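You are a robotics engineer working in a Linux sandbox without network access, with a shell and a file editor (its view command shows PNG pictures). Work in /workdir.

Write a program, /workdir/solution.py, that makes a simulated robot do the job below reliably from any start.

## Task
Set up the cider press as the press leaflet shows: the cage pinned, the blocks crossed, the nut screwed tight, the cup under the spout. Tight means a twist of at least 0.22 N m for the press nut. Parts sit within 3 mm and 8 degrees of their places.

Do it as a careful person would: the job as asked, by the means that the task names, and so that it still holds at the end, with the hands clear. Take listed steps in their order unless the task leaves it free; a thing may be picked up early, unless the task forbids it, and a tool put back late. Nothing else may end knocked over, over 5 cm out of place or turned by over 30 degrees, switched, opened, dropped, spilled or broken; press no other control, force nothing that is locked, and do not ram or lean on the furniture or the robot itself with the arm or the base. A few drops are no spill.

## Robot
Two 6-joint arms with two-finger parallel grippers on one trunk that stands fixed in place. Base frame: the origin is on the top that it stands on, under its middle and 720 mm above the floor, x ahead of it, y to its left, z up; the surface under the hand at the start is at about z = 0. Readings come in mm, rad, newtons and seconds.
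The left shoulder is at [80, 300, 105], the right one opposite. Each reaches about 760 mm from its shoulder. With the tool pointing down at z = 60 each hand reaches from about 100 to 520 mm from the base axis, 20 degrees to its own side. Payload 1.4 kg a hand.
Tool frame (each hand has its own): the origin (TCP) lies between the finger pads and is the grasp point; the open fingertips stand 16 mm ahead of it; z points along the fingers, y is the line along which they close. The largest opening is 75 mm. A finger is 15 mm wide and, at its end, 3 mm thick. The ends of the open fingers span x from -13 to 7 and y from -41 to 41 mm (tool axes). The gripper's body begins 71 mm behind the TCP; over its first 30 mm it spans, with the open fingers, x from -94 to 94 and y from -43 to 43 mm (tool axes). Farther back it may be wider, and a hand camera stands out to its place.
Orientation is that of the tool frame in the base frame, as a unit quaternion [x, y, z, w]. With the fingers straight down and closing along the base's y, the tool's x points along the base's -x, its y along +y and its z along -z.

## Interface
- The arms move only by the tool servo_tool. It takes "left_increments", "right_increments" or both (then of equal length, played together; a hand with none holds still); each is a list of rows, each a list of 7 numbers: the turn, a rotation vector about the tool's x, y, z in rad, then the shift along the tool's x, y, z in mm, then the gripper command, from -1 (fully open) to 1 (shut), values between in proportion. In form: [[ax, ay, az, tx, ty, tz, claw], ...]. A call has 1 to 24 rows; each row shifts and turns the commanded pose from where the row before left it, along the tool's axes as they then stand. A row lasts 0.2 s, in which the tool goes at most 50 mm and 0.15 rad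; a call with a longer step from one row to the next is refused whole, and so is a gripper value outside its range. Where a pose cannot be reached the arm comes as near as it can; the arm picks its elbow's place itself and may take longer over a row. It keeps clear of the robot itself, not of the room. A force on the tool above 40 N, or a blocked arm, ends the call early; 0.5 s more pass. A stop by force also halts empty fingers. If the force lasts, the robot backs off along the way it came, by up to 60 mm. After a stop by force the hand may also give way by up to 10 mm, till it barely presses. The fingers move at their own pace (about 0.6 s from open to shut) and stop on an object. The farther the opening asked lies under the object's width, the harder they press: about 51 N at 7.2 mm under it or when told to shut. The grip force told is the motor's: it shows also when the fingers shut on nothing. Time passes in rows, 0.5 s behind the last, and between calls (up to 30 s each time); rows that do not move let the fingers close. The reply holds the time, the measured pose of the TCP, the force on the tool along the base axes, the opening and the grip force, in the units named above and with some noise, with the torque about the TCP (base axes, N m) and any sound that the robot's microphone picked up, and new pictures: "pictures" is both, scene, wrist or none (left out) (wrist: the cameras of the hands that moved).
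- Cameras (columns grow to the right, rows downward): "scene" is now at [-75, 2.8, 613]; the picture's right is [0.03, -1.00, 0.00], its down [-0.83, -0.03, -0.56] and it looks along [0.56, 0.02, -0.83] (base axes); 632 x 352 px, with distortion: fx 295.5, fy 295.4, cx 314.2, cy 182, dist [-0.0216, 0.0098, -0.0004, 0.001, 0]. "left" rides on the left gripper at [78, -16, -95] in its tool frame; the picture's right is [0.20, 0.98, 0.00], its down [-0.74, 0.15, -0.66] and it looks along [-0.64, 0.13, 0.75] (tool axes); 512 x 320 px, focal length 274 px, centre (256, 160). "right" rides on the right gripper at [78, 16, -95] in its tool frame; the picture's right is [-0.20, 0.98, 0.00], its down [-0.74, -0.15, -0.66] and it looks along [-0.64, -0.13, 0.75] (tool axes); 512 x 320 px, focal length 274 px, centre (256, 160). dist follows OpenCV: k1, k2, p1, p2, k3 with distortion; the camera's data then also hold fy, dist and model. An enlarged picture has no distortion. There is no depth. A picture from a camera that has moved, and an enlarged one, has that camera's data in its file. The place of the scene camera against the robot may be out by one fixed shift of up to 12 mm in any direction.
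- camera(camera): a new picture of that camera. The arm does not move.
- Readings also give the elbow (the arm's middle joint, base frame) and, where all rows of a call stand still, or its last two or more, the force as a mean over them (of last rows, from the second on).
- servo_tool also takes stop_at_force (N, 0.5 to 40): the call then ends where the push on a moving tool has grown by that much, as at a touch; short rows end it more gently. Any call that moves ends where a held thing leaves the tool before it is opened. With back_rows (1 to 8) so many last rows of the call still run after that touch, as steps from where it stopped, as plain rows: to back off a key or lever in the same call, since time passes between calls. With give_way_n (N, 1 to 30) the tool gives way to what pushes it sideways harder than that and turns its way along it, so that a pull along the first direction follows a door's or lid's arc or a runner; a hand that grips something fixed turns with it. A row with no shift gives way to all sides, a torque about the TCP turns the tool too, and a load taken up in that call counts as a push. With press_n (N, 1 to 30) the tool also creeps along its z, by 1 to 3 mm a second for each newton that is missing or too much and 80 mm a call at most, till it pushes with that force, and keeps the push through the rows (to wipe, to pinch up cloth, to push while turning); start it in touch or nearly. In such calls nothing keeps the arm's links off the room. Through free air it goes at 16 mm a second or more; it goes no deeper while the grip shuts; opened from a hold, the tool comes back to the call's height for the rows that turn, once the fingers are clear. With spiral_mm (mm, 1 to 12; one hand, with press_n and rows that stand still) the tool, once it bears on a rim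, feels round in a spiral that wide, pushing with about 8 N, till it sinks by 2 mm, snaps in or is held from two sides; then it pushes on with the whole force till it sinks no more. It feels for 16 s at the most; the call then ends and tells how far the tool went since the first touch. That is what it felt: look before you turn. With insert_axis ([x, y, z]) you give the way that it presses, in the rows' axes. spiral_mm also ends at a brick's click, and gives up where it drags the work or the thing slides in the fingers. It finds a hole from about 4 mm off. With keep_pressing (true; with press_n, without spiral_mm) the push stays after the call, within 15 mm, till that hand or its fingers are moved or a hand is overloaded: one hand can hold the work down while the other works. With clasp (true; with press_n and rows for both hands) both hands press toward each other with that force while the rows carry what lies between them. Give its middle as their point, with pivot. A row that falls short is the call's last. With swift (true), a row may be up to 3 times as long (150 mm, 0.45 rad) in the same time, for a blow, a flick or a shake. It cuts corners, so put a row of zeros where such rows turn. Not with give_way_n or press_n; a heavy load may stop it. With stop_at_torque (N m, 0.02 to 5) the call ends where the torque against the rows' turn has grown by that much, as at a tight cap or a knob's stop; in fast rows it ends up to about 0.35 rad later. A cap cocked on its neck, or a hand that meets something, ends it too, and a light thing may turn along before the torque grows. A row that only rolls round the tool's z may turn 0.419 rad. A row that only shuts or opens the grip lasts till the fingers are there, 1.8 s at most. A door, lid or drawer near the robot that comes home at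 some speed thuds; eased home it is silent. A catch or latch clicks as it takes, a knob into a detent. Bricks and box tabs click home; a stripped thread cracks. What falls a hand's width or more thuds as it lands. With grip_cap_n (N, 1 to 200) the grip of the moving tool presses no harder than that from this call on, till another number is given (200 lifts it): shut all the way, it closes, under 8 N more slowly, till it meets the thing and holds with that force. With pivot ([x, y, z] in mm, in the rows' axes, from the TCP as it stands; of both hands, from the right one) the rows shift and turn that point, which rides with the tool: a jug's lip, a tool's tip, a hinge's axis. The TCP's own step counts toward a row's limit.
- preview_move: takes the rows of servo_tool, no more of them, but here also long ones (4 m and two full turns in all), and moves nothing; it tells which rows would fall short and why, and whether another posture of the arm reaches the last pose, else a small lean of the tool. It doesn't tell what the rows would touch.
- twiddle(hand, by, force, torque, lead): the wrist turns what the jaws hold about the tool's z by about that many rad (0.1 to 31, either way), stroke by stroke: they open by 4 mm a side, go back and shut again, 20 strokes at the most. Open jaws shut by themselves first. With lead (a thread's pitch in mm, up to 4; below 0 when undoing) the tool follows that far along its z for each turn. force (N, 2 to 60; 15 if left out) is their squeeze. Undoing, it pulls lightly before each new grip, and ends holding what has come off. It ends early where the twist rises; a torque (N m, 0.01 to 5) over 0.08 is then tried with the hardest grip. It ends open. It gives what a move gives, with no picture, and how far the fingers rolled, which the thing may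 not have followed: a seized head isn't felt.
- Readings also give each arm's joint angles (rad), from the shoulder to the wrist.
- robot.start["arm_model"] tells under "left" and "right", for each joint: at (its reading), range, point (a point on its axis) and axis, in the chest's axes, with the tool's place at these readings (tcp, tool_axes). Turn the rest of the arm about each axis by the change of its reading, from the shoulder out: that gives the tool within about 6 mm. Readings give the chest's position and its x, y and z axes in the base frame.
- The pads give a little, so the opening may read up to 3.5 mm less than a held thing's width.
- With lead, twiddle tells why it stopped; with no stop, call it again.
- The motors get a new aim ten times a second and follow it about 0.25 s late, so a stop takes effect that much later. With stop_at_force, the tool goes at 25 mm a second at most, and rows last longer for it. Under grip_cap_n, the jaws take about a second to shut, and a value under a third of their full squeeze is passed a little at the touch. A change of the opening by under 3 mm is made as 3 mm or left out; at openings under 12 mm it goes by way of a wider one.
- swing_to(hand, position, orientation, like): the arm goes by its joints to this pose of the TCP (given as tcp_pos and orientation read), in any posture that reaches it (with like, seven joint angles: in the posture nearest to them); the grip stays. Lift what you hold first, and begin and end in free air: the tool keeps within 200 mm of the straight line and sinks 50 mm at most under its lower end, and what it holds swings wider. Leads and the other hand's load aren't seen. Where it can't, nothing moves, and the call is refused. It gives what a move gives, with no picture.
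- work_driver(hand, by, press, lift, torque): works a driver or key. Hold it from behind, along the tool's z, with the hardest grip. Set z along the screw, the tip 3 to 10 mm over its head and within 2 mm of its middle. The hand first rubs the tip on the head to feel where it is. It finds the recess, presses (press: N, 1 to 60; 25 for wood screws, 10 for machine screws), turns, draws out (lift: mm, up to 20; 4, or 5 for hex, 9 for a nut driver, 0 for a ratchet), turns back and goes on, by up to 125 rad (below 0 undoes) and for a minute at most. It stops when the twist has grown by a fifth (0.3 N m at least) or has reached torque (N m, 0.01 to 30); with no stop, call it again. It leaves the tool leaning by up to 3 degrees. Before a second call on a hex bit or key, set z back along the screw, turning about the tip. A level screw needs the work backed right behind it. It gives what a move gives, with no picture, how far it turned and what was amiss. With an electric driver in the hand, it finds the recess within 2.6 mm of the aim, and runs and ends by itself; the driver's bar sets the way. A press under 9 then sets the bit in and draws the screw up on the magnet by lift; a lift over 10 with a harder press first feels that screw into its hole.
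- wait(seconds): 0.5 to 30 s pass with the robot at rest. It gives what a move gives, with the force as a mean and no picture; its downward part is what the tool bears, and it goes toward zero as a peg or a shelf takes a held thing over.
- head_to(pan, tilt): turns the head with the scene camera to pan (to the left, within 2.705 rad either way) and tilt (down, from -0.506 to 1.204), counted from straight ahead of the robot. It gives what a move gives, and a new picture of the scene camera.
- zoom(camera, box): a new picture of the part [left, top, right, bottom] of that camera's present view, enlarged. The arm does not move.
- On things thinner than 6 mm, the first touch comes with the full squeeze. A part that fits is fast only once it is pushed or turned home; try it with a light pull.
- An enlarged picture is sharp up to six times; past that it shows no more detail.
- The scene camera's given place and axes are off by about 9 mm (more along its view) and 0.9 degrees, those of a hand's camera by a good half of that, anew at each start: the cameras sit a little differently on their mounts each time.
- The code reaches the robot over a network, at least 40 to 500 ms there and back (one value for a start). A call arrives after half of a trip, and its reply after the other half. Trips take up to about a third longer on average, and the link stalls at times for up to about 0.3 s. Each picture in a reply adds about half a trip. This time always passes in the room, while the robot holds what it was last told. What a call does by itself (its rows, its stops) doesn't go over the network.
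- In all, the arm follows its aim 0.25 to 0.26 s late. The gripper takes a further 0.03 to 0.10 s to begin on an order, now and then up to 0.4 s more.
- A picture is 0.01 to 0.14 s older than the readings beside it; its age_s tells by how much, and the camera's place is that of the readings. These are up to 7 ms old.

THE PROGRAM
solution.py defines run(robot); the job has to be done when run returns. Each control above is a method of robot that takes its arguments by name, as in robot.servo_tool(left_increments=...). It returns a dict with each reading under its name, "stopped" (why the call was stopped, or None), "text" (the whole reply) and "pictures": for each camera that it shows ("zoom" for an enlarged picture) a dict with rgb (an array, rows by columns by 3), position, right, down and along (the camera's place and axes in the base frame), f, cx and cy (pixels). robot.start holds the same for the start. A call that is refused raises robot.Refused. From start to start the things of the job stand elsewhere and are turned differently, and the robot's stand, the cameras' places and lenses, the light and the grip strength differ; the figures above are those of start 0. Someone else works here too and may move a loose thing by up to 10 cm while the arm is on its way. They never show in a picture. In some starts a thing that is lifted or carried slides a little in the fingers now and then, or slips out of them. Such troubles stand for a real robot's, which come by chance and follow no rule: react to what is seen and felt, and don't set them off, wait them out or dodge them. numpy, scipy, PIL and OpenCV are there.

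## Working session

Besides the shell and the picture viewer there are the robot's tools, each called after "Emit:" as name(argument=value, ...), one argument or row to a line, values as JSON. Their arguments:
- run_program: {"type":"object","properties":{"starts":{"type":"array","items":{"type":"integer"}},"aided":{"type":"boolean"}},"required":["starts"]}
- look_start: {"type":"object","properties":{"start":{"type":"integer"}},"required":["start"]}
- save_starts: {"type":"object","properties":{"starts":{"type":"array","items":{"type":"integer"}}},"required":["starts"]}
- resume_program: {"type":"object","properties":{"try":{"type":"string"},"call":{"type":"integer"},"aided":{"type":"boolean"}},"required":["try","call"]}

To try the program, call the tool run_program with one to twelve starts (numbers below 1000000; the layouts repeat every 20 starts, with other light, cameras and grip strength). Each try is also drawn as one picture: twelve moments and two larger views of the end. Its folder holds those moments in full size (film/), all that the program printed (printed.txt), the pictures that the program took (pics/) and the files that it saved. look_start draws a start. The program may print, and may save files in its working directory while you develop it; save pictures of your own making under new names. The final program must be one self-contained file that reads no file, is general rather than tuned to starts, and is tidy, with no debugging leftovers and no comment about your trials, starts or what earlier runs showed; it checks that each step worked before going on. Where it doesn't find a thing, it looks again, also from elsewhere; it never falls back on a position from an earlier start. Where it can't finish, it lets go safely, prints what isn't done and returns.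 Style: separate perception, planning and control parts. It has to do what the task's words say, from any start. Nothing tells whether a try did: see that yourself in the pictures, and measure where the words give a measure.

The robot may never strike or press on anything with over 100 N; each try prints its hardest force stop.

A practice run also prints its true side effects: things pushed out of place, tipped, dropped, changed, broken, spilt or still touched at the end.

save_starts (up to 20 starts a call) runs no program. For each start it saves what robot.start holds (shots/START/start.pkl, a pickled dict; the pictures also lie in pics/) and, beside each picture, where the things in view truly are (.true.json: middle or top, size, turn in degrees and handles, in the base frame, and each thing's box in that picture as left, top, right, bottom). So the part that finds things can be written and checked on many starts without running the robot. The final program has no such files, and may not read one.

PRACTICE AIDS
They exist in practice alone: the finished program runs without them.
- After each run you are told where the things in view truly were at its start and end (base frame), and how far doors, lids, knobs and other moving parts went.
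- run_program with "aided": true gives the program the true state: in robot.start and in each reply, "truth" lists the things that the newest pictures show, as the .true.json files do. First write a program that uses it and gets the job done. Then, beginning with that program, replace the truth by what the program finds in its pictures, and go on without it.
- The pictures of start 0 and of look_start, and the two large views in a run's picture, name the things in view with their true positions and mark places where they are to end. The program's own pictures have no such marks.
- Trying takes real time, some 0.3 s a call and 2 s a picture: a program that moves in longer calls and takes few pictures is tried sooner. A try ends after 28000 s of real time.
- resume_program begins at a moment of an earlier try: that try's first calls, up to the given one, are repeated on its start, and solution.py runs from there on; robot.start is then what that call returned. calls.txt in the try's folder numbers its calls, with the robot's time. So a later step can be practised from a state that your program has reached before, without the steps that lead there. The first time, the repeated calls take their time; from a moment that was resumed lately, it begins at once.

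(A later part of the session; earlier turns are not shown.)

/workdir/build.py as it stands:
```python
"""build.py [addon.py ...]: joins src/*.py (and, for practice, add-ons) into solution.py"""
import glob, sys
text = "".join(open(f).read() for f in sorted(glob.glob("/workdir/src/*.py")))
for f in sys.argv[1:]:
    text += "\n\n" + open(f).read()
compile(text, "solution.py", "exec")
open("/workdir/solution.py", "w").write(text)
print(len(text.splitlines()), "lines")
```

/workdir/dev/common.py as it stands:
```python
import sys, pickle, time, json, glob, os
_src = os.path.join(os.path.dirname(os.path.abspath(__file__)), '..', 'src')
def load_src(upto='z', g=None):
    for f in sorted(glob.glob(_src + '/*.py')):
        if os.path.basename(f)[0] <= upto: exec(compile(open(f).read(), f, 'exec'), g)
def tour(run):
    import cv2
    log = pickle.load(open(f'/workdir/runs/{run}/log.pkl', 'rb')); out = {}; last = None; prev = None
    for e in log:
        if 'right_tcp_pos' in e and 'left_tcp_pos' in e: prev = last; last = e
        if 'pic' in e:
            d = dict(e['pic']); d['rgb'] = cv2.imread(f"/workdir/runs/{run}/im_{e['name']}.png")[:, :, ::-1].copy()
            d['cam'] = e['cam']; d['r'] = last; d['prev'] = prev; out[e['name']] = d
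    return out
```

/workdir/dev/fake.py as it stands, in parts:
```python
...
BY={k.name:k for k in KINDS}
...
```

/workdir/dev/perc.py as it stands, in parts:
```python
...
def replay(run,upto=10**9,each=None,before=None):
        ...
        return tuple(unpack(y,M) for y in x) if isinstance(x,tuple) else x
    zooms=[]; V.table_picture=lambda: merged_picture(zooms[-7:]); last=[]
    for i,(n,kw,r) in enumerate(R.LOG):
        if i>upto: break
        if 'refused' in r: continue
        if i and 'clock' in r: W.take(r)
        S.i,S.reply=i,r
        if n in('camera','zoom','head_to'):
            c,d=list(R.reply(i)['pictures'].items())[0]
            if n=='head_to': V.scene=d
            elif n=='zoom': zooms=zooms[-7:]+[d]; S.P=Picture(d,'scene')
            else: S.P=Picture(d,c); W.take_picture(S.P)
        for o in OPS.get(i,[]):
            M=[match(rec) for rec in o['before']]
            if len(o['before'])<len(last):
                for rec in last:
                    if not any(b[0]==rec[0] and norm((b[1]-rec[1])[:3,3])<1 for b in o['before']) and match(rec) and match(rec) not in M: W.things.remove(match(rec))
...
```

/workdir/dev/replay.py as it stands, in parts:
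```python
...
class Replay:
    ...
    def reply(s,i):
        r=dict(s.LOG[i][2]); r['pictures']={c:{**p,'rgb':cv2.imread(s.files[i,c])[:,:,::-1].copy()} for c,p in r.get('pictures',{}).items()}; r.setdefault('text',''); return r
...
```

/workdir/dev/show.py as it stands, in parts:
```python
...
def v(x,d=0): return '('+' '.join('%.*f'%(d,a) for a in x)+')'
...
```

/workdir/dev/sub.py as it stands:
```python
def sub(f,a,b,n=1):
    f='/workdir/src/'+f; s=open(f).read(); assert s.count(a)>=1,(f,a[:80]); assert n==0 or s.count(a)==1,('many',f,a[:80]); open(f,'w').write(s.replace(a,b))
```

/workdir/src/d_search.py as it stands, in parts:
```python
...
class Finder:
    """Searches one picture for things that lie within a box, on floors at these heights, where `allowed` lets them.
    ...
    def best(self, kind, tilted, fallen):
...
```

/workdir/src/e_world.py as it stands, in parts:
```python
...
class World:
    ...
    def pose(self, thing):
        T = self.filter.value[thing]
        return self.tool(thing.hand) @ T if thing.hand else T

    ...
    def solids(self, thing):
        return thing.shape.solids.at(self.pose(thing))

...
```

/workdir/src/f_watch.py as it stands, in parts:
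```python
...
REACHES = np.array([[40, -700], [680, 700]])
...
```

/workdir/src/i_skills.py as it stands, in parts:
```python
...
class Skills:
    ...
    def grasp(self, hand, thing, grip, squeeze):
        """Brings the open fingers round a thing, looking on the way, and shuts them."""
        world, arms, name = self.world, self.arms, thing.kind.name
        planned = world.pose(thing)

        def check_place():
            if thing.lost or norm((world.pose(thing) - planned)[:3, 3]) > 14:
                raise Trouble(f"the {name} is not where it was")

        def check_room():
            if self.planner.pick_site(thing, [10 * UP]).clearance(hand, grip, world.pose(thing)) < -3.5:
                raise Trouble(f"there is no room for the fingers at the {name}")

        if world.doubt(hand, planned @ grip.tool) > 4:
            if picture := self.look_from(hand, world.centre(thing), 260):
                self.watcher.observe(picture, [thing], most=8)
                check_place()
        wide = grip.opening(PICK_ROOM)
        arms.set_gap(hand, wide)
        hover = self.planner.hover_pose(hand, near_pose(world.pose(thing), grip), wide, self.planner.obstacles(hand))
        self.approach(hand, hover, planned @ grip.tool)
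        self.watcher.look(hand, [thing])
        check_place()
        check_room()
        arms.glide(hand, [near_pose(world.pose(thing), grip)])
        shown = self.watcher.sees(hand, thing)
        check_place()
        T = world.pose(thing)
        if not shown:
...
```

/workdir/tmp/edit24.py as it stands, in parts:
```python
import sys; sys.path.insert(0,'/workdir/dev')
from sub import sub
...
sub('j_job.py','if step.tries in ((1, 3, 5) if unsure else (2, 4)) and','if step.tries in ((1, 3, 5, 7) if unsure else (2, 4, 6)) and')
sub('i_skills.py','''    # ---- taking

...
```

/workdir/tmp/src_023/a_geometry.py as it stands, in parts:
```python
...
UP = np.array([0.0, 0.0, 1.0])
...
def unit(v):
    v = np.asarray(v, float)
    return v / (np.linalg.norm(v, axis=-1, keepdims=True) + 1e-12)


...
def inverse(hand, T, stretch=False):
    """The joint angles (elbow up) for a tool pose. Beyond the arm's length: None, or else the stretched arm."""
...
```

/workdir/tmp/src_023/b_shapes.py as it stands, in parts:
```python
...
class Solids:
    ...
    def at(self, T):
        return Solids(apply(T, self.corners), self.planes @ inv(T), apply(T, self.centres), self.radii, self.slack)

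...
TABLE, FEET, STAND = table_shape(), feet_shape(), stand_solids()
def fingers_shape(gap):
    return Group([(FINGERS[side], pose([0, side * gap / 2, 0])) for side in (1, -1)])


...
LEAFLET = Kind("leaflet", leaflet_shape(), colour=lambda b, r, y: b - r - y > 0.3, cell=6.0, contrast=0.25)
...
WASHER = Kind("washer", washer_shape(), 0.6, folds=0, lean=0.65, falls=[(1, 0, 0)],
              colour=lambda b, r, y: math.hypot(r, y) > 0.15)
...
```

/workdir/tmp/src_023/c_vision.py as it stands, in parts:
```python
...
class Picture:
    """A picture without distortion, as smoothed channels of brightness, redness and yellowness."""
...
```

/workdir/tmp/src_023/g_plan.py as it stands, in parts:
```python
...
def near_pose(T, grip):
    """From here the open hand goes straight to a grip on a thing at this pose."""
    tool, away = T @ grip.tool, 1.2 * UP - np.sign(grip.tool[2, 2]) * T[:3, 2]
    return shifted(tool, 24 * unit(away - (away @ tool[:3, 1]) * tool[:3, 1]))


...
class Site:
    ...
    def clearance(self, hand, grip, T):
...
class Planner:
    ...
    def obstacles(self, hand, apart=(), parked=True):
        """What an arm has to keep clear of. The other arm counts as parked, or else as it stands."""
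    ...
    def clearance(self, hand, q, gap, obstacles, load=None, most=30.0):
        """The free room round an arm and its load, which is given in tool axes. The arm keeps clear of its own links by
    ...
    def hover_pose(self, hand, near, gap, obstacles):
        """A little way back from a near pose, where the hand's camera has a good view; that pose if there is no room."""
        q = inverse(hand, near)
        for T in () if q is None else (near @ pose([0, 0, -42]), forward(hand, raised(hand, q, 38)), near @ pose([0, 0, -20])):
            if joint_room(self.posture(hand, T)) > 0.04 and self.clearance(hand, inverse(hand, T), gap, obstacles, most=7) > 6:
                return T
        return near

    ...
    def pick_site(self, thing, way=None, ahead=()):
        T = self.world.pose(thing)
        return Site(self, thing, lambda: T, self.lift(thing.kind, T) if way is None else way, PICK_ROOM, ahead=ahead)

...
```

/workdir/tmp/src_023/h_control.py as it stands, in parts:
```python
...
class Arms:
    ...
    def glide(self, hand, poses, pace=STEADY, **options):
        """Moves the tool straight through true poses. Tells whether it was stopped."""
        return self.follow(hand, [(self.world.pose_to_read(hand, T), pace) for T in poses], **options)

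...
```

```bash
cd /workdir/dev; export OMP_NUM_THREADS=1 OPENBLAS_NUM_THREADS=1; cat > /workdir/tmp/edit24b.py <<'EOF'
import sys; sys.path.insert(0,'/workdir/dev')
from sub import sub
sub('i_skills.py','''        def check_room():
            if self.planner.pick_site(thing, [10 * UP]).clearance(hand, grip, world.pose(thing)) < -3.5:
''','''        def check_room(room):
            if room < -3.5:
''')
sub('i_skills.py','''        check_place()
        check_room()
        arms.glide(hand, [near_pose(world.pose(thing), grip)])
''','''        check_place()
        near = near_pose(world.pose(thing), grip)
        check_room(planner.clearance(hand, inverse(hand, near, stretch=True), wide, planner.obstacles(hand, [thing])))
        arms.glide(hand, [near])
''')
sub('i_skills.py','''        check_room()
        arrived''','''        check_room(planner.pick_site(thing, [10 * UP]).clearance(hand, grip, T))
        arrived''')
sub('i_skills.py','''        world, arms, name = self.world, self.arms, thing.kind.name
        planned = world.pose(thing)
''','''        world, planner, arms, name = self.world, self.planner, self.arms, thing.kind.name
        planned = world.pose(thing)
''')
sub('i_skills.py','''        hover = self.planner.hover_pose(hand, near_pose(world.pose(thing), grip), wide, self.planner.obstacles(hand))
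        self.approach''','''        hover = planner.hover_pose(hand, near_pose(world.pose(thing), grip), wide, planner.obstacles(hand))
        self.approach''')
EOF
python3 /workdir/tmp/edit24b.py; sed -n 1,22p ../src/b_shapes.py; sed -n 86,344p ../src/b_shapes.py; sed -n 425,470p ../src/b_shapes.py
```

```text
# ======================================================================================
# Shapes: the edges that a camera sees of a thing, and the convex solids that it fills
# ======================================================================================

PLAIN, DARK, RED = 0, 1, 2  # how a face differs from what lies behind its outline


def spread_over(lengths, spacing):
    """Evenly spaced marks on a chain of edges: the edge of each and its share of that edge."""
    ends = np.cumsum(lengths)
    marks = np.arange(spacing / 2, lengths.sum() - 1e-6, spacing)
    k = np.searchsorted(ends, marks)
    return k, 1 - (ends[k] - marks) / lengths[k]


def levers(points):
    """How far the points reach from each axis."""
    return np.sqrt(((points ** 2).sum(1)[:, None] - points ** 2).max(0))



class Shape:
    def __init__(self):
        self.rows, self.clouds, self.slack = [], [], []

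    def edge(self, a, b, n1, n2, weight=1.0, look=PLAIN, smooth=False):
        """An edge between faces with these normals. A smooth one shows only as an outline."""
        self.rows.append([*a, *b, *unit(n1), *unit(n2), weight, look, smooth])

    def solid(self, corners, slack=0.0):
        self.clouds.append(np.array(corners, float))
        self.slack.append(slack)

    def brick(self, xs, ys, zs, slack=0.0):
        self.solid(list(itertools.product(xs, ys, zs)), slack)

    def cylinder(self, r, z0, z1, at=(0, 0), r1=None, slack=0.0):
        sides = 16 if r > 40 else 10
        self.solid([[at[0] + radius * math.cos(a), at[1] + radius * math.sin(a), z]
                    for a in np.arange(sides) * 2 * np.pi / sides for radius, z in ((r, z0), (r1 or r, z1))], slack)

    def prism(self, outline, z0, z1, at=np.eye(4), weights=(0.3, 1, 1), look=PLAIN, bevel=0.0, solid=True, skip=()):
        """An anticlockwise outline drawn up from z0 to z1; weights are for foot, upright and top edges."""
        P = np.array([[x, y, 0.0] for x, y in outline])
        sides = unit(np.cross(np.roll(P, -1, 0) - P, UP))

        def add(a, b, n1, n2, weight, smooth=False):
            inward = -bevel * (n1 + n2) * (not smooth)
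            if weight:
                self.edge(*apply(at, [a + inward, b + inward]), at[:3, :3] @ n1, at[:3, :3] @ n2, weight, look, smooth)

        for i in set(range(len(P))) - set(skip):
            a, b = P[i], P[(i + 1) % len(P)]
            add(a + z0 * UP, b + z0 * UP, sides[i], -UP, weights[0])
            add(a + z0 * UP, a + z1 * UP, sides[i - 1], sides[i], weights[1], sides[i - 1] @ sides[i] > 0.9)
            add(a + z1 * UP, b + z1 * UP, sides[i], UP, weights[2])
        if solid:
            self.solid(apply(at, np.vstack([P + z0 * UP, P + z1 * UP])))

    def box(self, x0, x1, y0, y1, z0, z1, **style):
        self.prism([(x0, y0), (x1, y0), (x1, y1), (x0, y1)], z0, z1, **style)

    def lathe(self, profile, at=(0, 0), look=PLAIN, arc=(0, 2 * np.pi), steps=32, outline=1.0):
        """The edges of a turned body. The profile (radius, z, weight of that rim) runs out, up and in again."""
        P = np.array(profile, float)
        angles = np.linspace(*arc, steps + 1)
        along = np.diff(P[:, :2], axis=0)
        normals = unit(np.stack([along[:, 1], -along[:, 0]], 1))
        half = (angles[1] - angles[0]) / 2

        def turned(r, z, a):
            return np.array([r * math.cos(a), r * math.sin(a), z])

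        centre = np.array([*at, 0.0])
        for a, b in zip(angles, angles[1:]):
            for i, (r, z, weight) in enumerate(P):
                if 0 < i < len(P) - 1 and weight:
                    mean = r * (1 + half ** 2 / 3)
                    self.edge(centre + turned(mean, z, a), centre + turned(mean, z, b),
                              turned(*normals[i - 1], a + half), turned(*normals[i], a + half), weight, look)
                if i < len(P) - 1 and outline and normals[i, 0] > 0.6 and abs(along[i, 1]) > 3.5:
                    self.edge(centre + turned(r, z, a), centre + turned(*P[i + 1, :2], a),
                              turned(*normals[i], a - half), turned(*normals[i], a + half), outline, look, True)

    def finish(self):
        self.rows = rows = np.array(self.rows, float).reshape(-1, 15)
        self.a, self.b, self.n1, self.n2 = (rows[:, i:i + 3] for i in (0, 3, 6, 9))
        self.weight, self.look, self.smooth = rows[:, 12], rows[:, 13].astype(int), rows[:, 14] > 0
        self.solids = Solids.around(self.clouds, self.slack)
        every = np.vstack(self.clouds)
        self.hull = every[ConvexHull(every).vertices]
        self.centre = (every.min(0) + every.max(0)) / 2
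        self.radius = np.linalg.norm(every - self.centre, axis=1).max()
        self.levers = levers(every - self.centre)
        k, share = spread_over(np.linalg.norm(self.b - self.a, axis=1), 4.0)
        self.skin = np.vstack([self.hull, self.a[k] + share[:, None] * (self.b - self.a)[k]])
        return self


class Group:
    """Several shapes, each at its pose, taken as one."""

    def __init__(self, members):
        self.a, self.b = (np.vstack([apply(T, getattr(s, end)) for s, T in members]) for end in "ab")
        self.n1, self.n2 = (np.vstack([getattr(s, n) @ T[:3, :3].T for s, T in members]) for n in ("n1", "n2"))
        self.weight, self.look, self.smooth = (np.hstack([getattr(s, name) for s, _ in members])
                                               for name in ("weight", "look", "smooth"))
        self.solids = Solids.joined([s.solids.at(T) for s, T in members])
        self.centre = self.a.mean(0)
        self.radius = np.linalg.norm(self.a - self.centre, axis=1).max()
        self.levers = levers(self.a - self.centre)


FLOOR, POMACE, SPINDLE_TOP = 50.5, 108.2, 209.0
EYE_X, LOW_EYE, HIGH_EYE, PIN_SHAFT, KNOB_Y = 86.8, (40.7, 55.3), (57.2, 72.3), 39.1, 34.0
BOARD_TOP, TIP = 10.0, 16.0
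PAD = np.array([1.0, 0.0, 12.0])  # the middle of the pads' grip, in tool axes


def spout_shape(s):
    for y in (9.1, -12):
        s.box(-125, -101, y, y + 2.9, 45.2, 58.5, look=RED, weights=(1, 1, 1), skip=(1,))
    s.box(-125, -101, -9.1, 9.1, 45.2, FLOOR, look=RED, weights=(1, 0, 1), skip=(0, 1, 2))
    return s.finish()


def press_shape():
    """The spindle is the z axis and the spout points along -x."""
    s = Shape()
    s.lathe([(0, 45, 0), (99.9, 45, 0.7), (101, 60.35, 0.7), (99.35, 63.1, 0.6), (95.9, 60.8, 0.5), (95.2, FLOOR, 0),
             (0, FLOOR, 0)], look=RED, arc=(-3.017, 3.017), steps=40)
    s.cylinder(98, 0, 50, r1=99)
    for a in np.radians(np.arange(-150, 151, 30)):
        s.solid([[r * math.cos(a + b), r * math.sin(a + b), z]
                 for b in (-0.25, 0.25) for r in (99.5, 101) for z in (50, 60.5)], slack=2)
    s.lathe([(90, FLOOR, 0), (63.2, FLOOR, 0.7), (63.2, 104, 1), (59.1, POMACE, 0.5), (0, POMACE, 0)], steps=40)
    s.cylinder(63.2, FLOOR, 104)
    s.cylinder(63.2, 104, POMACE, r1=59.1)
    s.lathe([(0, POMACE, 0), (5.6, POMACE, 0), (5.6, 203, 0), (3.85, SPINDLE_TOP, 1), (0, SPINDLE_TOP, 0)], steps=24)
    s.cylinder(5.6, POMACE, 203, slack=1)
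    s.cylinder(5.6, 203, SPINDLE_TOP, r1=3.85, slack=2)
    return spout_shape(s)


def eyes_shape(s, eye_foot, eye_top):
    for side in (1, -1):
        s.lathe([(0, eye_foot, 0), (8.14, eye_foot, 1), (8.14, eye_top, 1), (5.05, eye_top, 0.5), (4, eye_top - 1.5, 0)],
                at=(side * EYE_X, 0), look=DARK, steps=20)
        s.cylinder(8.14, eye_foot, eye_top, (side * EYE_X, 0))
        s.solid([[side * x, y, z] for x, y in ((77, 4), (74, 21), (92, 7), (85, 3)) for z in (eye_foot, eye_top)])
    return s.finish()


def half_shape(eye_foot, eye_top):
    """The cage's axis is the z axis, the staves stand at y > 0 and the eyes lie on the x axis."""
    s = Shape()
    for a in np.radians(np.arange(10, 180, 20)):
        s.box(65.25, 75.27, -9.84, 9.84, 0, 85, at=pose(R=rz(a)), weights=(0.3, 0.6, 1), bevel=0.3)
    angles = np.linspace(0.02, np.pi - 0.02, 19)
    rim = np.column_stack([np.cos(angles), np.sin(angles), 0 * angles])
    for foot, top in ((10, 23.5), (50, 63.6)):
        for a, b in zip(rim, rim[1:]):
            s.edge(76.7 * a + foot * UP, 76.7 * b + foot * UP, a + b, -UP, 1, DARK, True)
            s.edge(75.2 * a + top * UP, 75.2 * b + top * UP, a + b, 0.02 * UP - a - b, 1, DARK, True)
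        for a in np.radians(np.arange(20, 170, 20)):
            s.solid([[r * math.cos(a + b), r * math.sin(a + b), z]
                     for b in (-0.175, 0.175) for r in (75.5, 77.2) for z in (foot, top)])
    return eyes_shape(s, eye_foot, eye_top)


def pin_shape():
    s = Shape()
    s.lathe([(0, 53.3, 0), (8.5, 53.3, 1), (8.5, 68.45, 1), (7, 70, 1), (0, 70, 0)], steps=20)
    s.lathe([(0, PIN_SHAFT, 0), (6.65, PIN_SHAFT, 1), (6.65, 53.3, 0), (0, 53.3, 0)], steps=20)
    s.lathe([(0, 0, 0), (2, 0, 0.7), (3.16, 2.5, 0), (3.16, PIN_SHAFT, 0), (0, PIN_SHAFT, 0)], steps=20)
    s.cylinder(8.5, 53.3, 69.3)
    s.cylinder(6.65, PIN_SHAFT, 53.3)
    s.cylinder(3.16, 0, PIN_SHAFT, r1=3.2)
    return s.finish()


def lid_shape():
    """The straight side runs along the x axis; the knob stands at y > 0."""
    s = Shape()
    arc = [(62.46 * math.cos(a), 62.46 * math.sin(a)) for a in np.linspace(0.0152, np.pi - 0.0152, 21)]
    notch = [(-7.9, 0.95), (-7.9, 7.9), (7.9, 7.9), (7.9, 0.95)]
    s.prism(arc + notch, 0, 11.1, weights=(0.5, 1, 1), solid=False)
    for piece in (arc[:10] + notch[3:], arc[11:] + notch[:1], arc[9:12] + notch[1:3]):
        s.solid([[x, y, z] for x, y in piece for z in (0, 11.1)])
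    s.lathe([(20, 11.1, 0), (7.45, 11.1, 0.7), (7.45, 28.6, 1), (6.34, 31, 0.6), (0, 31, 0)], at=(0, KNOB_Y), steps=20)
    s.cylinder(7.45, 11.1, 29.2, (0, KNOB_Y))
    return s.finish()


def block_shape():
    s = Shape()
    s.box(-44, 44, -11, 11, 0, 22, weights=(0.5, 1, 1), bevel=0.3)
    return s.finish()


def plate_shape():
    s = Shape()
    s.box(-45, 45, -24, 24, 0, 12, weights=(0.7, 1, 1), bevel=0.3, look=RED)
    s.lathe([(20, 12, 0), (7, 12, 1), (7, 0, 0)], steps=20)
    return s.finish()


def washer_shape():
    s = Shape()
    s.lathe([(0, 0.4, 0), (17.44, 0.4, 0.6), (17.44, 9.7, 1), (7.3, 9.7, 1), (7.3, 0, 0)], steps=24)
    s.cylinder(17.6, 0, 10)
    return s.finish()


def nut_shape():
    """The wings lie along the x axis."""
    s = Shape()
    s.lathe([(0, 0.4, 0), (15.44, 0.4, 0.6), (15.44, 25.1, 1), (6, 25.1, 0.7), (6, 0, 0)], steps=24, look=DARK)
    s.cylinder(15.6, 0, 25.5)
    for a in (0, np.pi):
        s.box(15, 40, -4.8, 4.8, 11.25, 22.3, at=pose(R=rz(a)), weights=(1, 1, 1), look=DARK, bevel=0.3, skip=(3,))
    return s.finish()


def cup_shape():
    s = Shape()
    s.lathe([(0, 0.2, 0), (22.8, 0.2, 0.2), (26.1, 4.6, 0.4), (27.9, 38, 0.7), (25.1, 38, 1), (25, 3.3, 0.6), (0, 3.3, 0)],
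            steps=24, outline=0.6)
    s.cylinder(24, 0, 3)
    for a in np.arange(10) * np.pi / 5:
        s.solid([[r * math.cos(a + b), r * math.sin(a + b), z] for b in (-0.315, 0.315)
                 for r, z in ((25.9, 3), (26.6, 3), (26, 38), (28.2, 38))], slack=0.5)
    return s.finish()


def cage_board_shape():
    s = Shape()
    s.box(-124.5, 124.5, -149.5, 149.5, 0, BOARD_TOP, weights=(0.5, 0, 1))
    for at in PIN_HOLDERS:
        s.lathe([(20, BOARD_TOP, 0), (10.9, BOARD_TOP, 0.5), (10.9, 43.1, 1), (5, 44, 0)], at=at, steps=16)
        s.cylinder(10.9, BOARD_TOP, 43.5, at)
    return s.finish()


def block_board_shape():
    s = Shape()
    s.box(-139.5, 139.5, -134.5, 134.5, 0, BOARD_TOP, weights=(0.5, 0, 1))
    for y in (54.5, 114.5):
        s.box(83, 138.4, y - 3.8, y + 3.8, BOARD_TOP, 17, weights=(1, 2, 2))
    return s.finish()


def leaflet_shape():
    s = Shape()
    s.box(0, 1.5, -211, 211, 0, 302.5, at=pose([-96, 0, 3.6], ry(0.527)), weights=(1, 1, 1), solid=False)
    s.box(-94, 97.6, -211, 211, 0, 1.5, weights=(0, 0, 1))
    s.solid([[x, y, z] for x, z in ((-96, 3.6), (56, 265), (58, 263), (50, 3.6)) for y in (-211, 211)], slack=4)
    return s.finish()


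def finger_shape(side):
    """In tool axes, with the gripper shut. The sections are z, front x, inner y, outer y and back x."""
    s = Shape()
    sections = [(TIP, 6.7, 0.27, 2.83, -4), (2.4, 7.1, 0.17, 5.04, -16.1), (-11.8, 7.25, 1.05, 7.53, -29.1),
                (-32, 7.5, 2.28, 15.8, -47.5), (-46, 7.4, 3.1, 21.8, -60.1)]
    rings = [np.array([[front, side * inner, z], [front, side * outer, z], [back, side * outer, z], [back, side * inner, z]])
             for z, front, inner, outer, back in sections]
    for n, (A, B) in enumerate(zip(rings, rings[1:])):
        faces = [side * np.cross(B[k] - A[(k + 1) % 4], B[(k + 1) % 4] - A[k]) for k in range(4)]
        for k in range(4):
            s.edge(A[k], B[k], faces[k - 1], faces[k], 1, DARK, True)
            if n == 0:
                s.edge(A[k], A[(k + 1) % 4], faces[k], UP, 2, DARK, True)
        s.solid(np.vstack([A, B]), slack=(0, 0.5, 1.5, 2)[n])
    s.solid([[x, side * y, z] for x, z in ((7.5, -46), (7.5, -70), (-93, -70), (-93, -47), (-55, -38))
             for y in (3, 27)], slack=3)
    return s.finish()


    return Solids.joined([link.at(F) for link, F in zip([HOUSING, *LINKS[1:]], link_frames(hand, q))])


class Kind:
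    """A sort of thing.

    weight: in N, where it bends the arm; folds: how often it looks the same in a full turn (0: it is round);
    lean: how far it may tilt on a board's edge;
    falls: its directions that may point down after a fall; tips: those with which it tips upright when it is let go,
    or else onto its side; mark: the edges that tell it from a look-alike;
    colour: a test on its brightness, redness and yellowness against its surroundings;
    cell and contrast: how coarsely it is searched for.
    """

    def __init__(self, name, shape, weight=0.0, folds=1, count=1, lean=0.0, falls=(), tips=(), mark=None, colour=None,
                 cell=3.0, contrast=0.05):
        self.name, self.shape, self.weight, self.folds, self.count = name, shape, weight, folds, count
        self.lean, self.falls, self.tips, self.mark, self.colour = lean, falls, tips, mark, colour
        self.cell, self.contrast = cell, contrast


def half_kind(name, eye):
    return Kind(name, half_shape(*eye), 1.8, lean=0.3, falls=[(0, 1, 0), (0, -1, -0.1), (0, 0, 1)],
                tips=[(0, -0.5, -0.87), (0, 0.42, -0.9), (0, 0.94, 0.34)], mark=eyes_shape(Shape(), *eye))


PRESS = Kind("press", press_shape(), mark=spout_shape(Shape()))
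LEAFLET = Kind("leaflet", leaflet_shape(), colour=lambda b, r, y: b - r - y > 0.3, cell=6.0, contrast=0.25)
LOW_HALF, HIGH_HALF = half_kind("low-eyed half", LOW_EYE), half_kind("high-eyed half", HIGH_EYE)
PIN = Kind("pin", pin_shape(), folds=0, count=2, falls=[(1, 0, -0.1)], colour=lambda b, r, y: math.hypot(r, y) > 0.15)
LID = Kind("lid", lid_shape(), count=2, lean=0.2, falls=[(0, -0.6, 0.8)], tips=[(0, -0.75, -0.66)])
BLOCK = Kind("block", block_shape(), folds=2, count=4, lean=0.26, falls=[(1, 0, 0), (0.6, 0, -0.8), (0, 0.7, -0.7)],
             colour=lambda b, r, y: abs(r) > 0.08)
PLATE = Kind("plate", plate_shape(), 3.8, folds=2, lean=0.3, colour=lambda b, r, y: r > 0.3)
WASHER = Kind("washer", washer_shape(), 0.6, folds=0, lean=0.65, falls=[(1, 0, 0)],
              colour=lambda b, r, y: math.hypot(r, y) > 0.15)
NUT = Kind("nut", nut_shape(), 1.7, folds=2, lean=0.5, tips=[(0, -0.5, -0.87), (0, 0.88, 0.47)], colour=lambda b, r, y: b < -0.25,
           falls=[(0, 1, 0), (0, 0, 1), (0, 0.7, -0.7), (0, 0.7, 0.7), (0.5, 0.5, -0.7), (0.5, -0.5, -0.7)])
CUP = Kind("cup", cup_shape(), folds=0, lean=0.45, falls=[(1, 0, -0.05), (0, 0, 1)], tips=[(0.55, 0, -0.84), (0.97, 0, 0.24)])
CAGE_BOARD = Kind("cage board", cage_board_shape())
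BLOCK_BOARD = Kind("block board", block_board_shape())
HALVES, BOARDS = (HIGH_HALF, LOW_HALF), (CAGE_BOARD, BLOCK_BOARD)
PARTS = HALVES + (PLATE, NUT, CUP, BLOCK, LID, WASHER, PIN)
KINDS = (PRESS, LEAFLET) + PARTS + BOARDS
```

```bash
cd /workdir/dev; export OMP_NUM_THREADS=1 OPENBLAS_NUM_THREADS=1; cat > tmpq.py <<'EOF'
from perc import *
R=Replay('023_start108')
for e in R.EV:
    if e.get('op')=='search' and e['call'] in (639,725):
        i=e['call']; cam,d=list(R.reply(i)['pictures'].items())[0]; P=Picture(d,cam); box=np.clip(e['args'][1],*REACHES)
        o=[x for x in R.EV if x.get('op')=='observe' and x['call']==i][-1]
        bl=[(BY[r[0]].shape.solids.at(r[1]),-0.3) for r in e['before'] if r[0] not in('cage board','block board','leaflet')]+[(STAND,-0.3),(fingers_shape(75).solids.at(o['tools'][cam]),1.5)]
        F=Finder(P,o['eye'],box,bl,lambda *a:True,(0,),[LEAFLET.shape.solids.at(r[1]) for r in e['before'] if r[0]=='leaflet'])
        f=F.best(WASHER,True,False); print(i,v(f.pose[:3,3]),'ev %.2f face %.2f n%d'%(f.evidence,abs(unit((f.pose-F.eye)[:3,3])@f.pose[:3,2]),len(f.samples)))
EOF
python3 tmpq.py;  (timeout 550 python3 fake.py 0 > /workdir/tmp/e1.txt &  timeout 550 python3 fake.py 8 > /workdir/tmp/e2.txt; wait); cat /workdir/tmp/e1.txt /workdir/tmp/e2.txt | cut -c1-200
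```

```text
639 (516 -428 -20) ev 0.42 face 0.06 n27
725 (514 -434 -19) ev 0.44 face 0.06 n27
The press is set up.
0 clock 852 calls 289 pics 279 cpu 22 vl vl vr vr bloc:r2.9 stir r0.45 stir r0.45 r60 l103 r77 l103 r77 l103 r77 cup:l4.9 via cup:l3.2
The press is set up.
8 clock 959 calls 333 pics 317 cpu 46 vl vl vr vr low-:l4.6 via high:l2.5 via bloc:r3.5 via bloc:r3.5 via bloc:r3.2 vl stir r0.45 stir r0.45 r69 l60 r103 l60 r103 l60 r103 r43
```

```bash
cd /workdir; cp -r src tmp/src_024; python3 build.py dev/rec.py
```

```text
3172 lines
```

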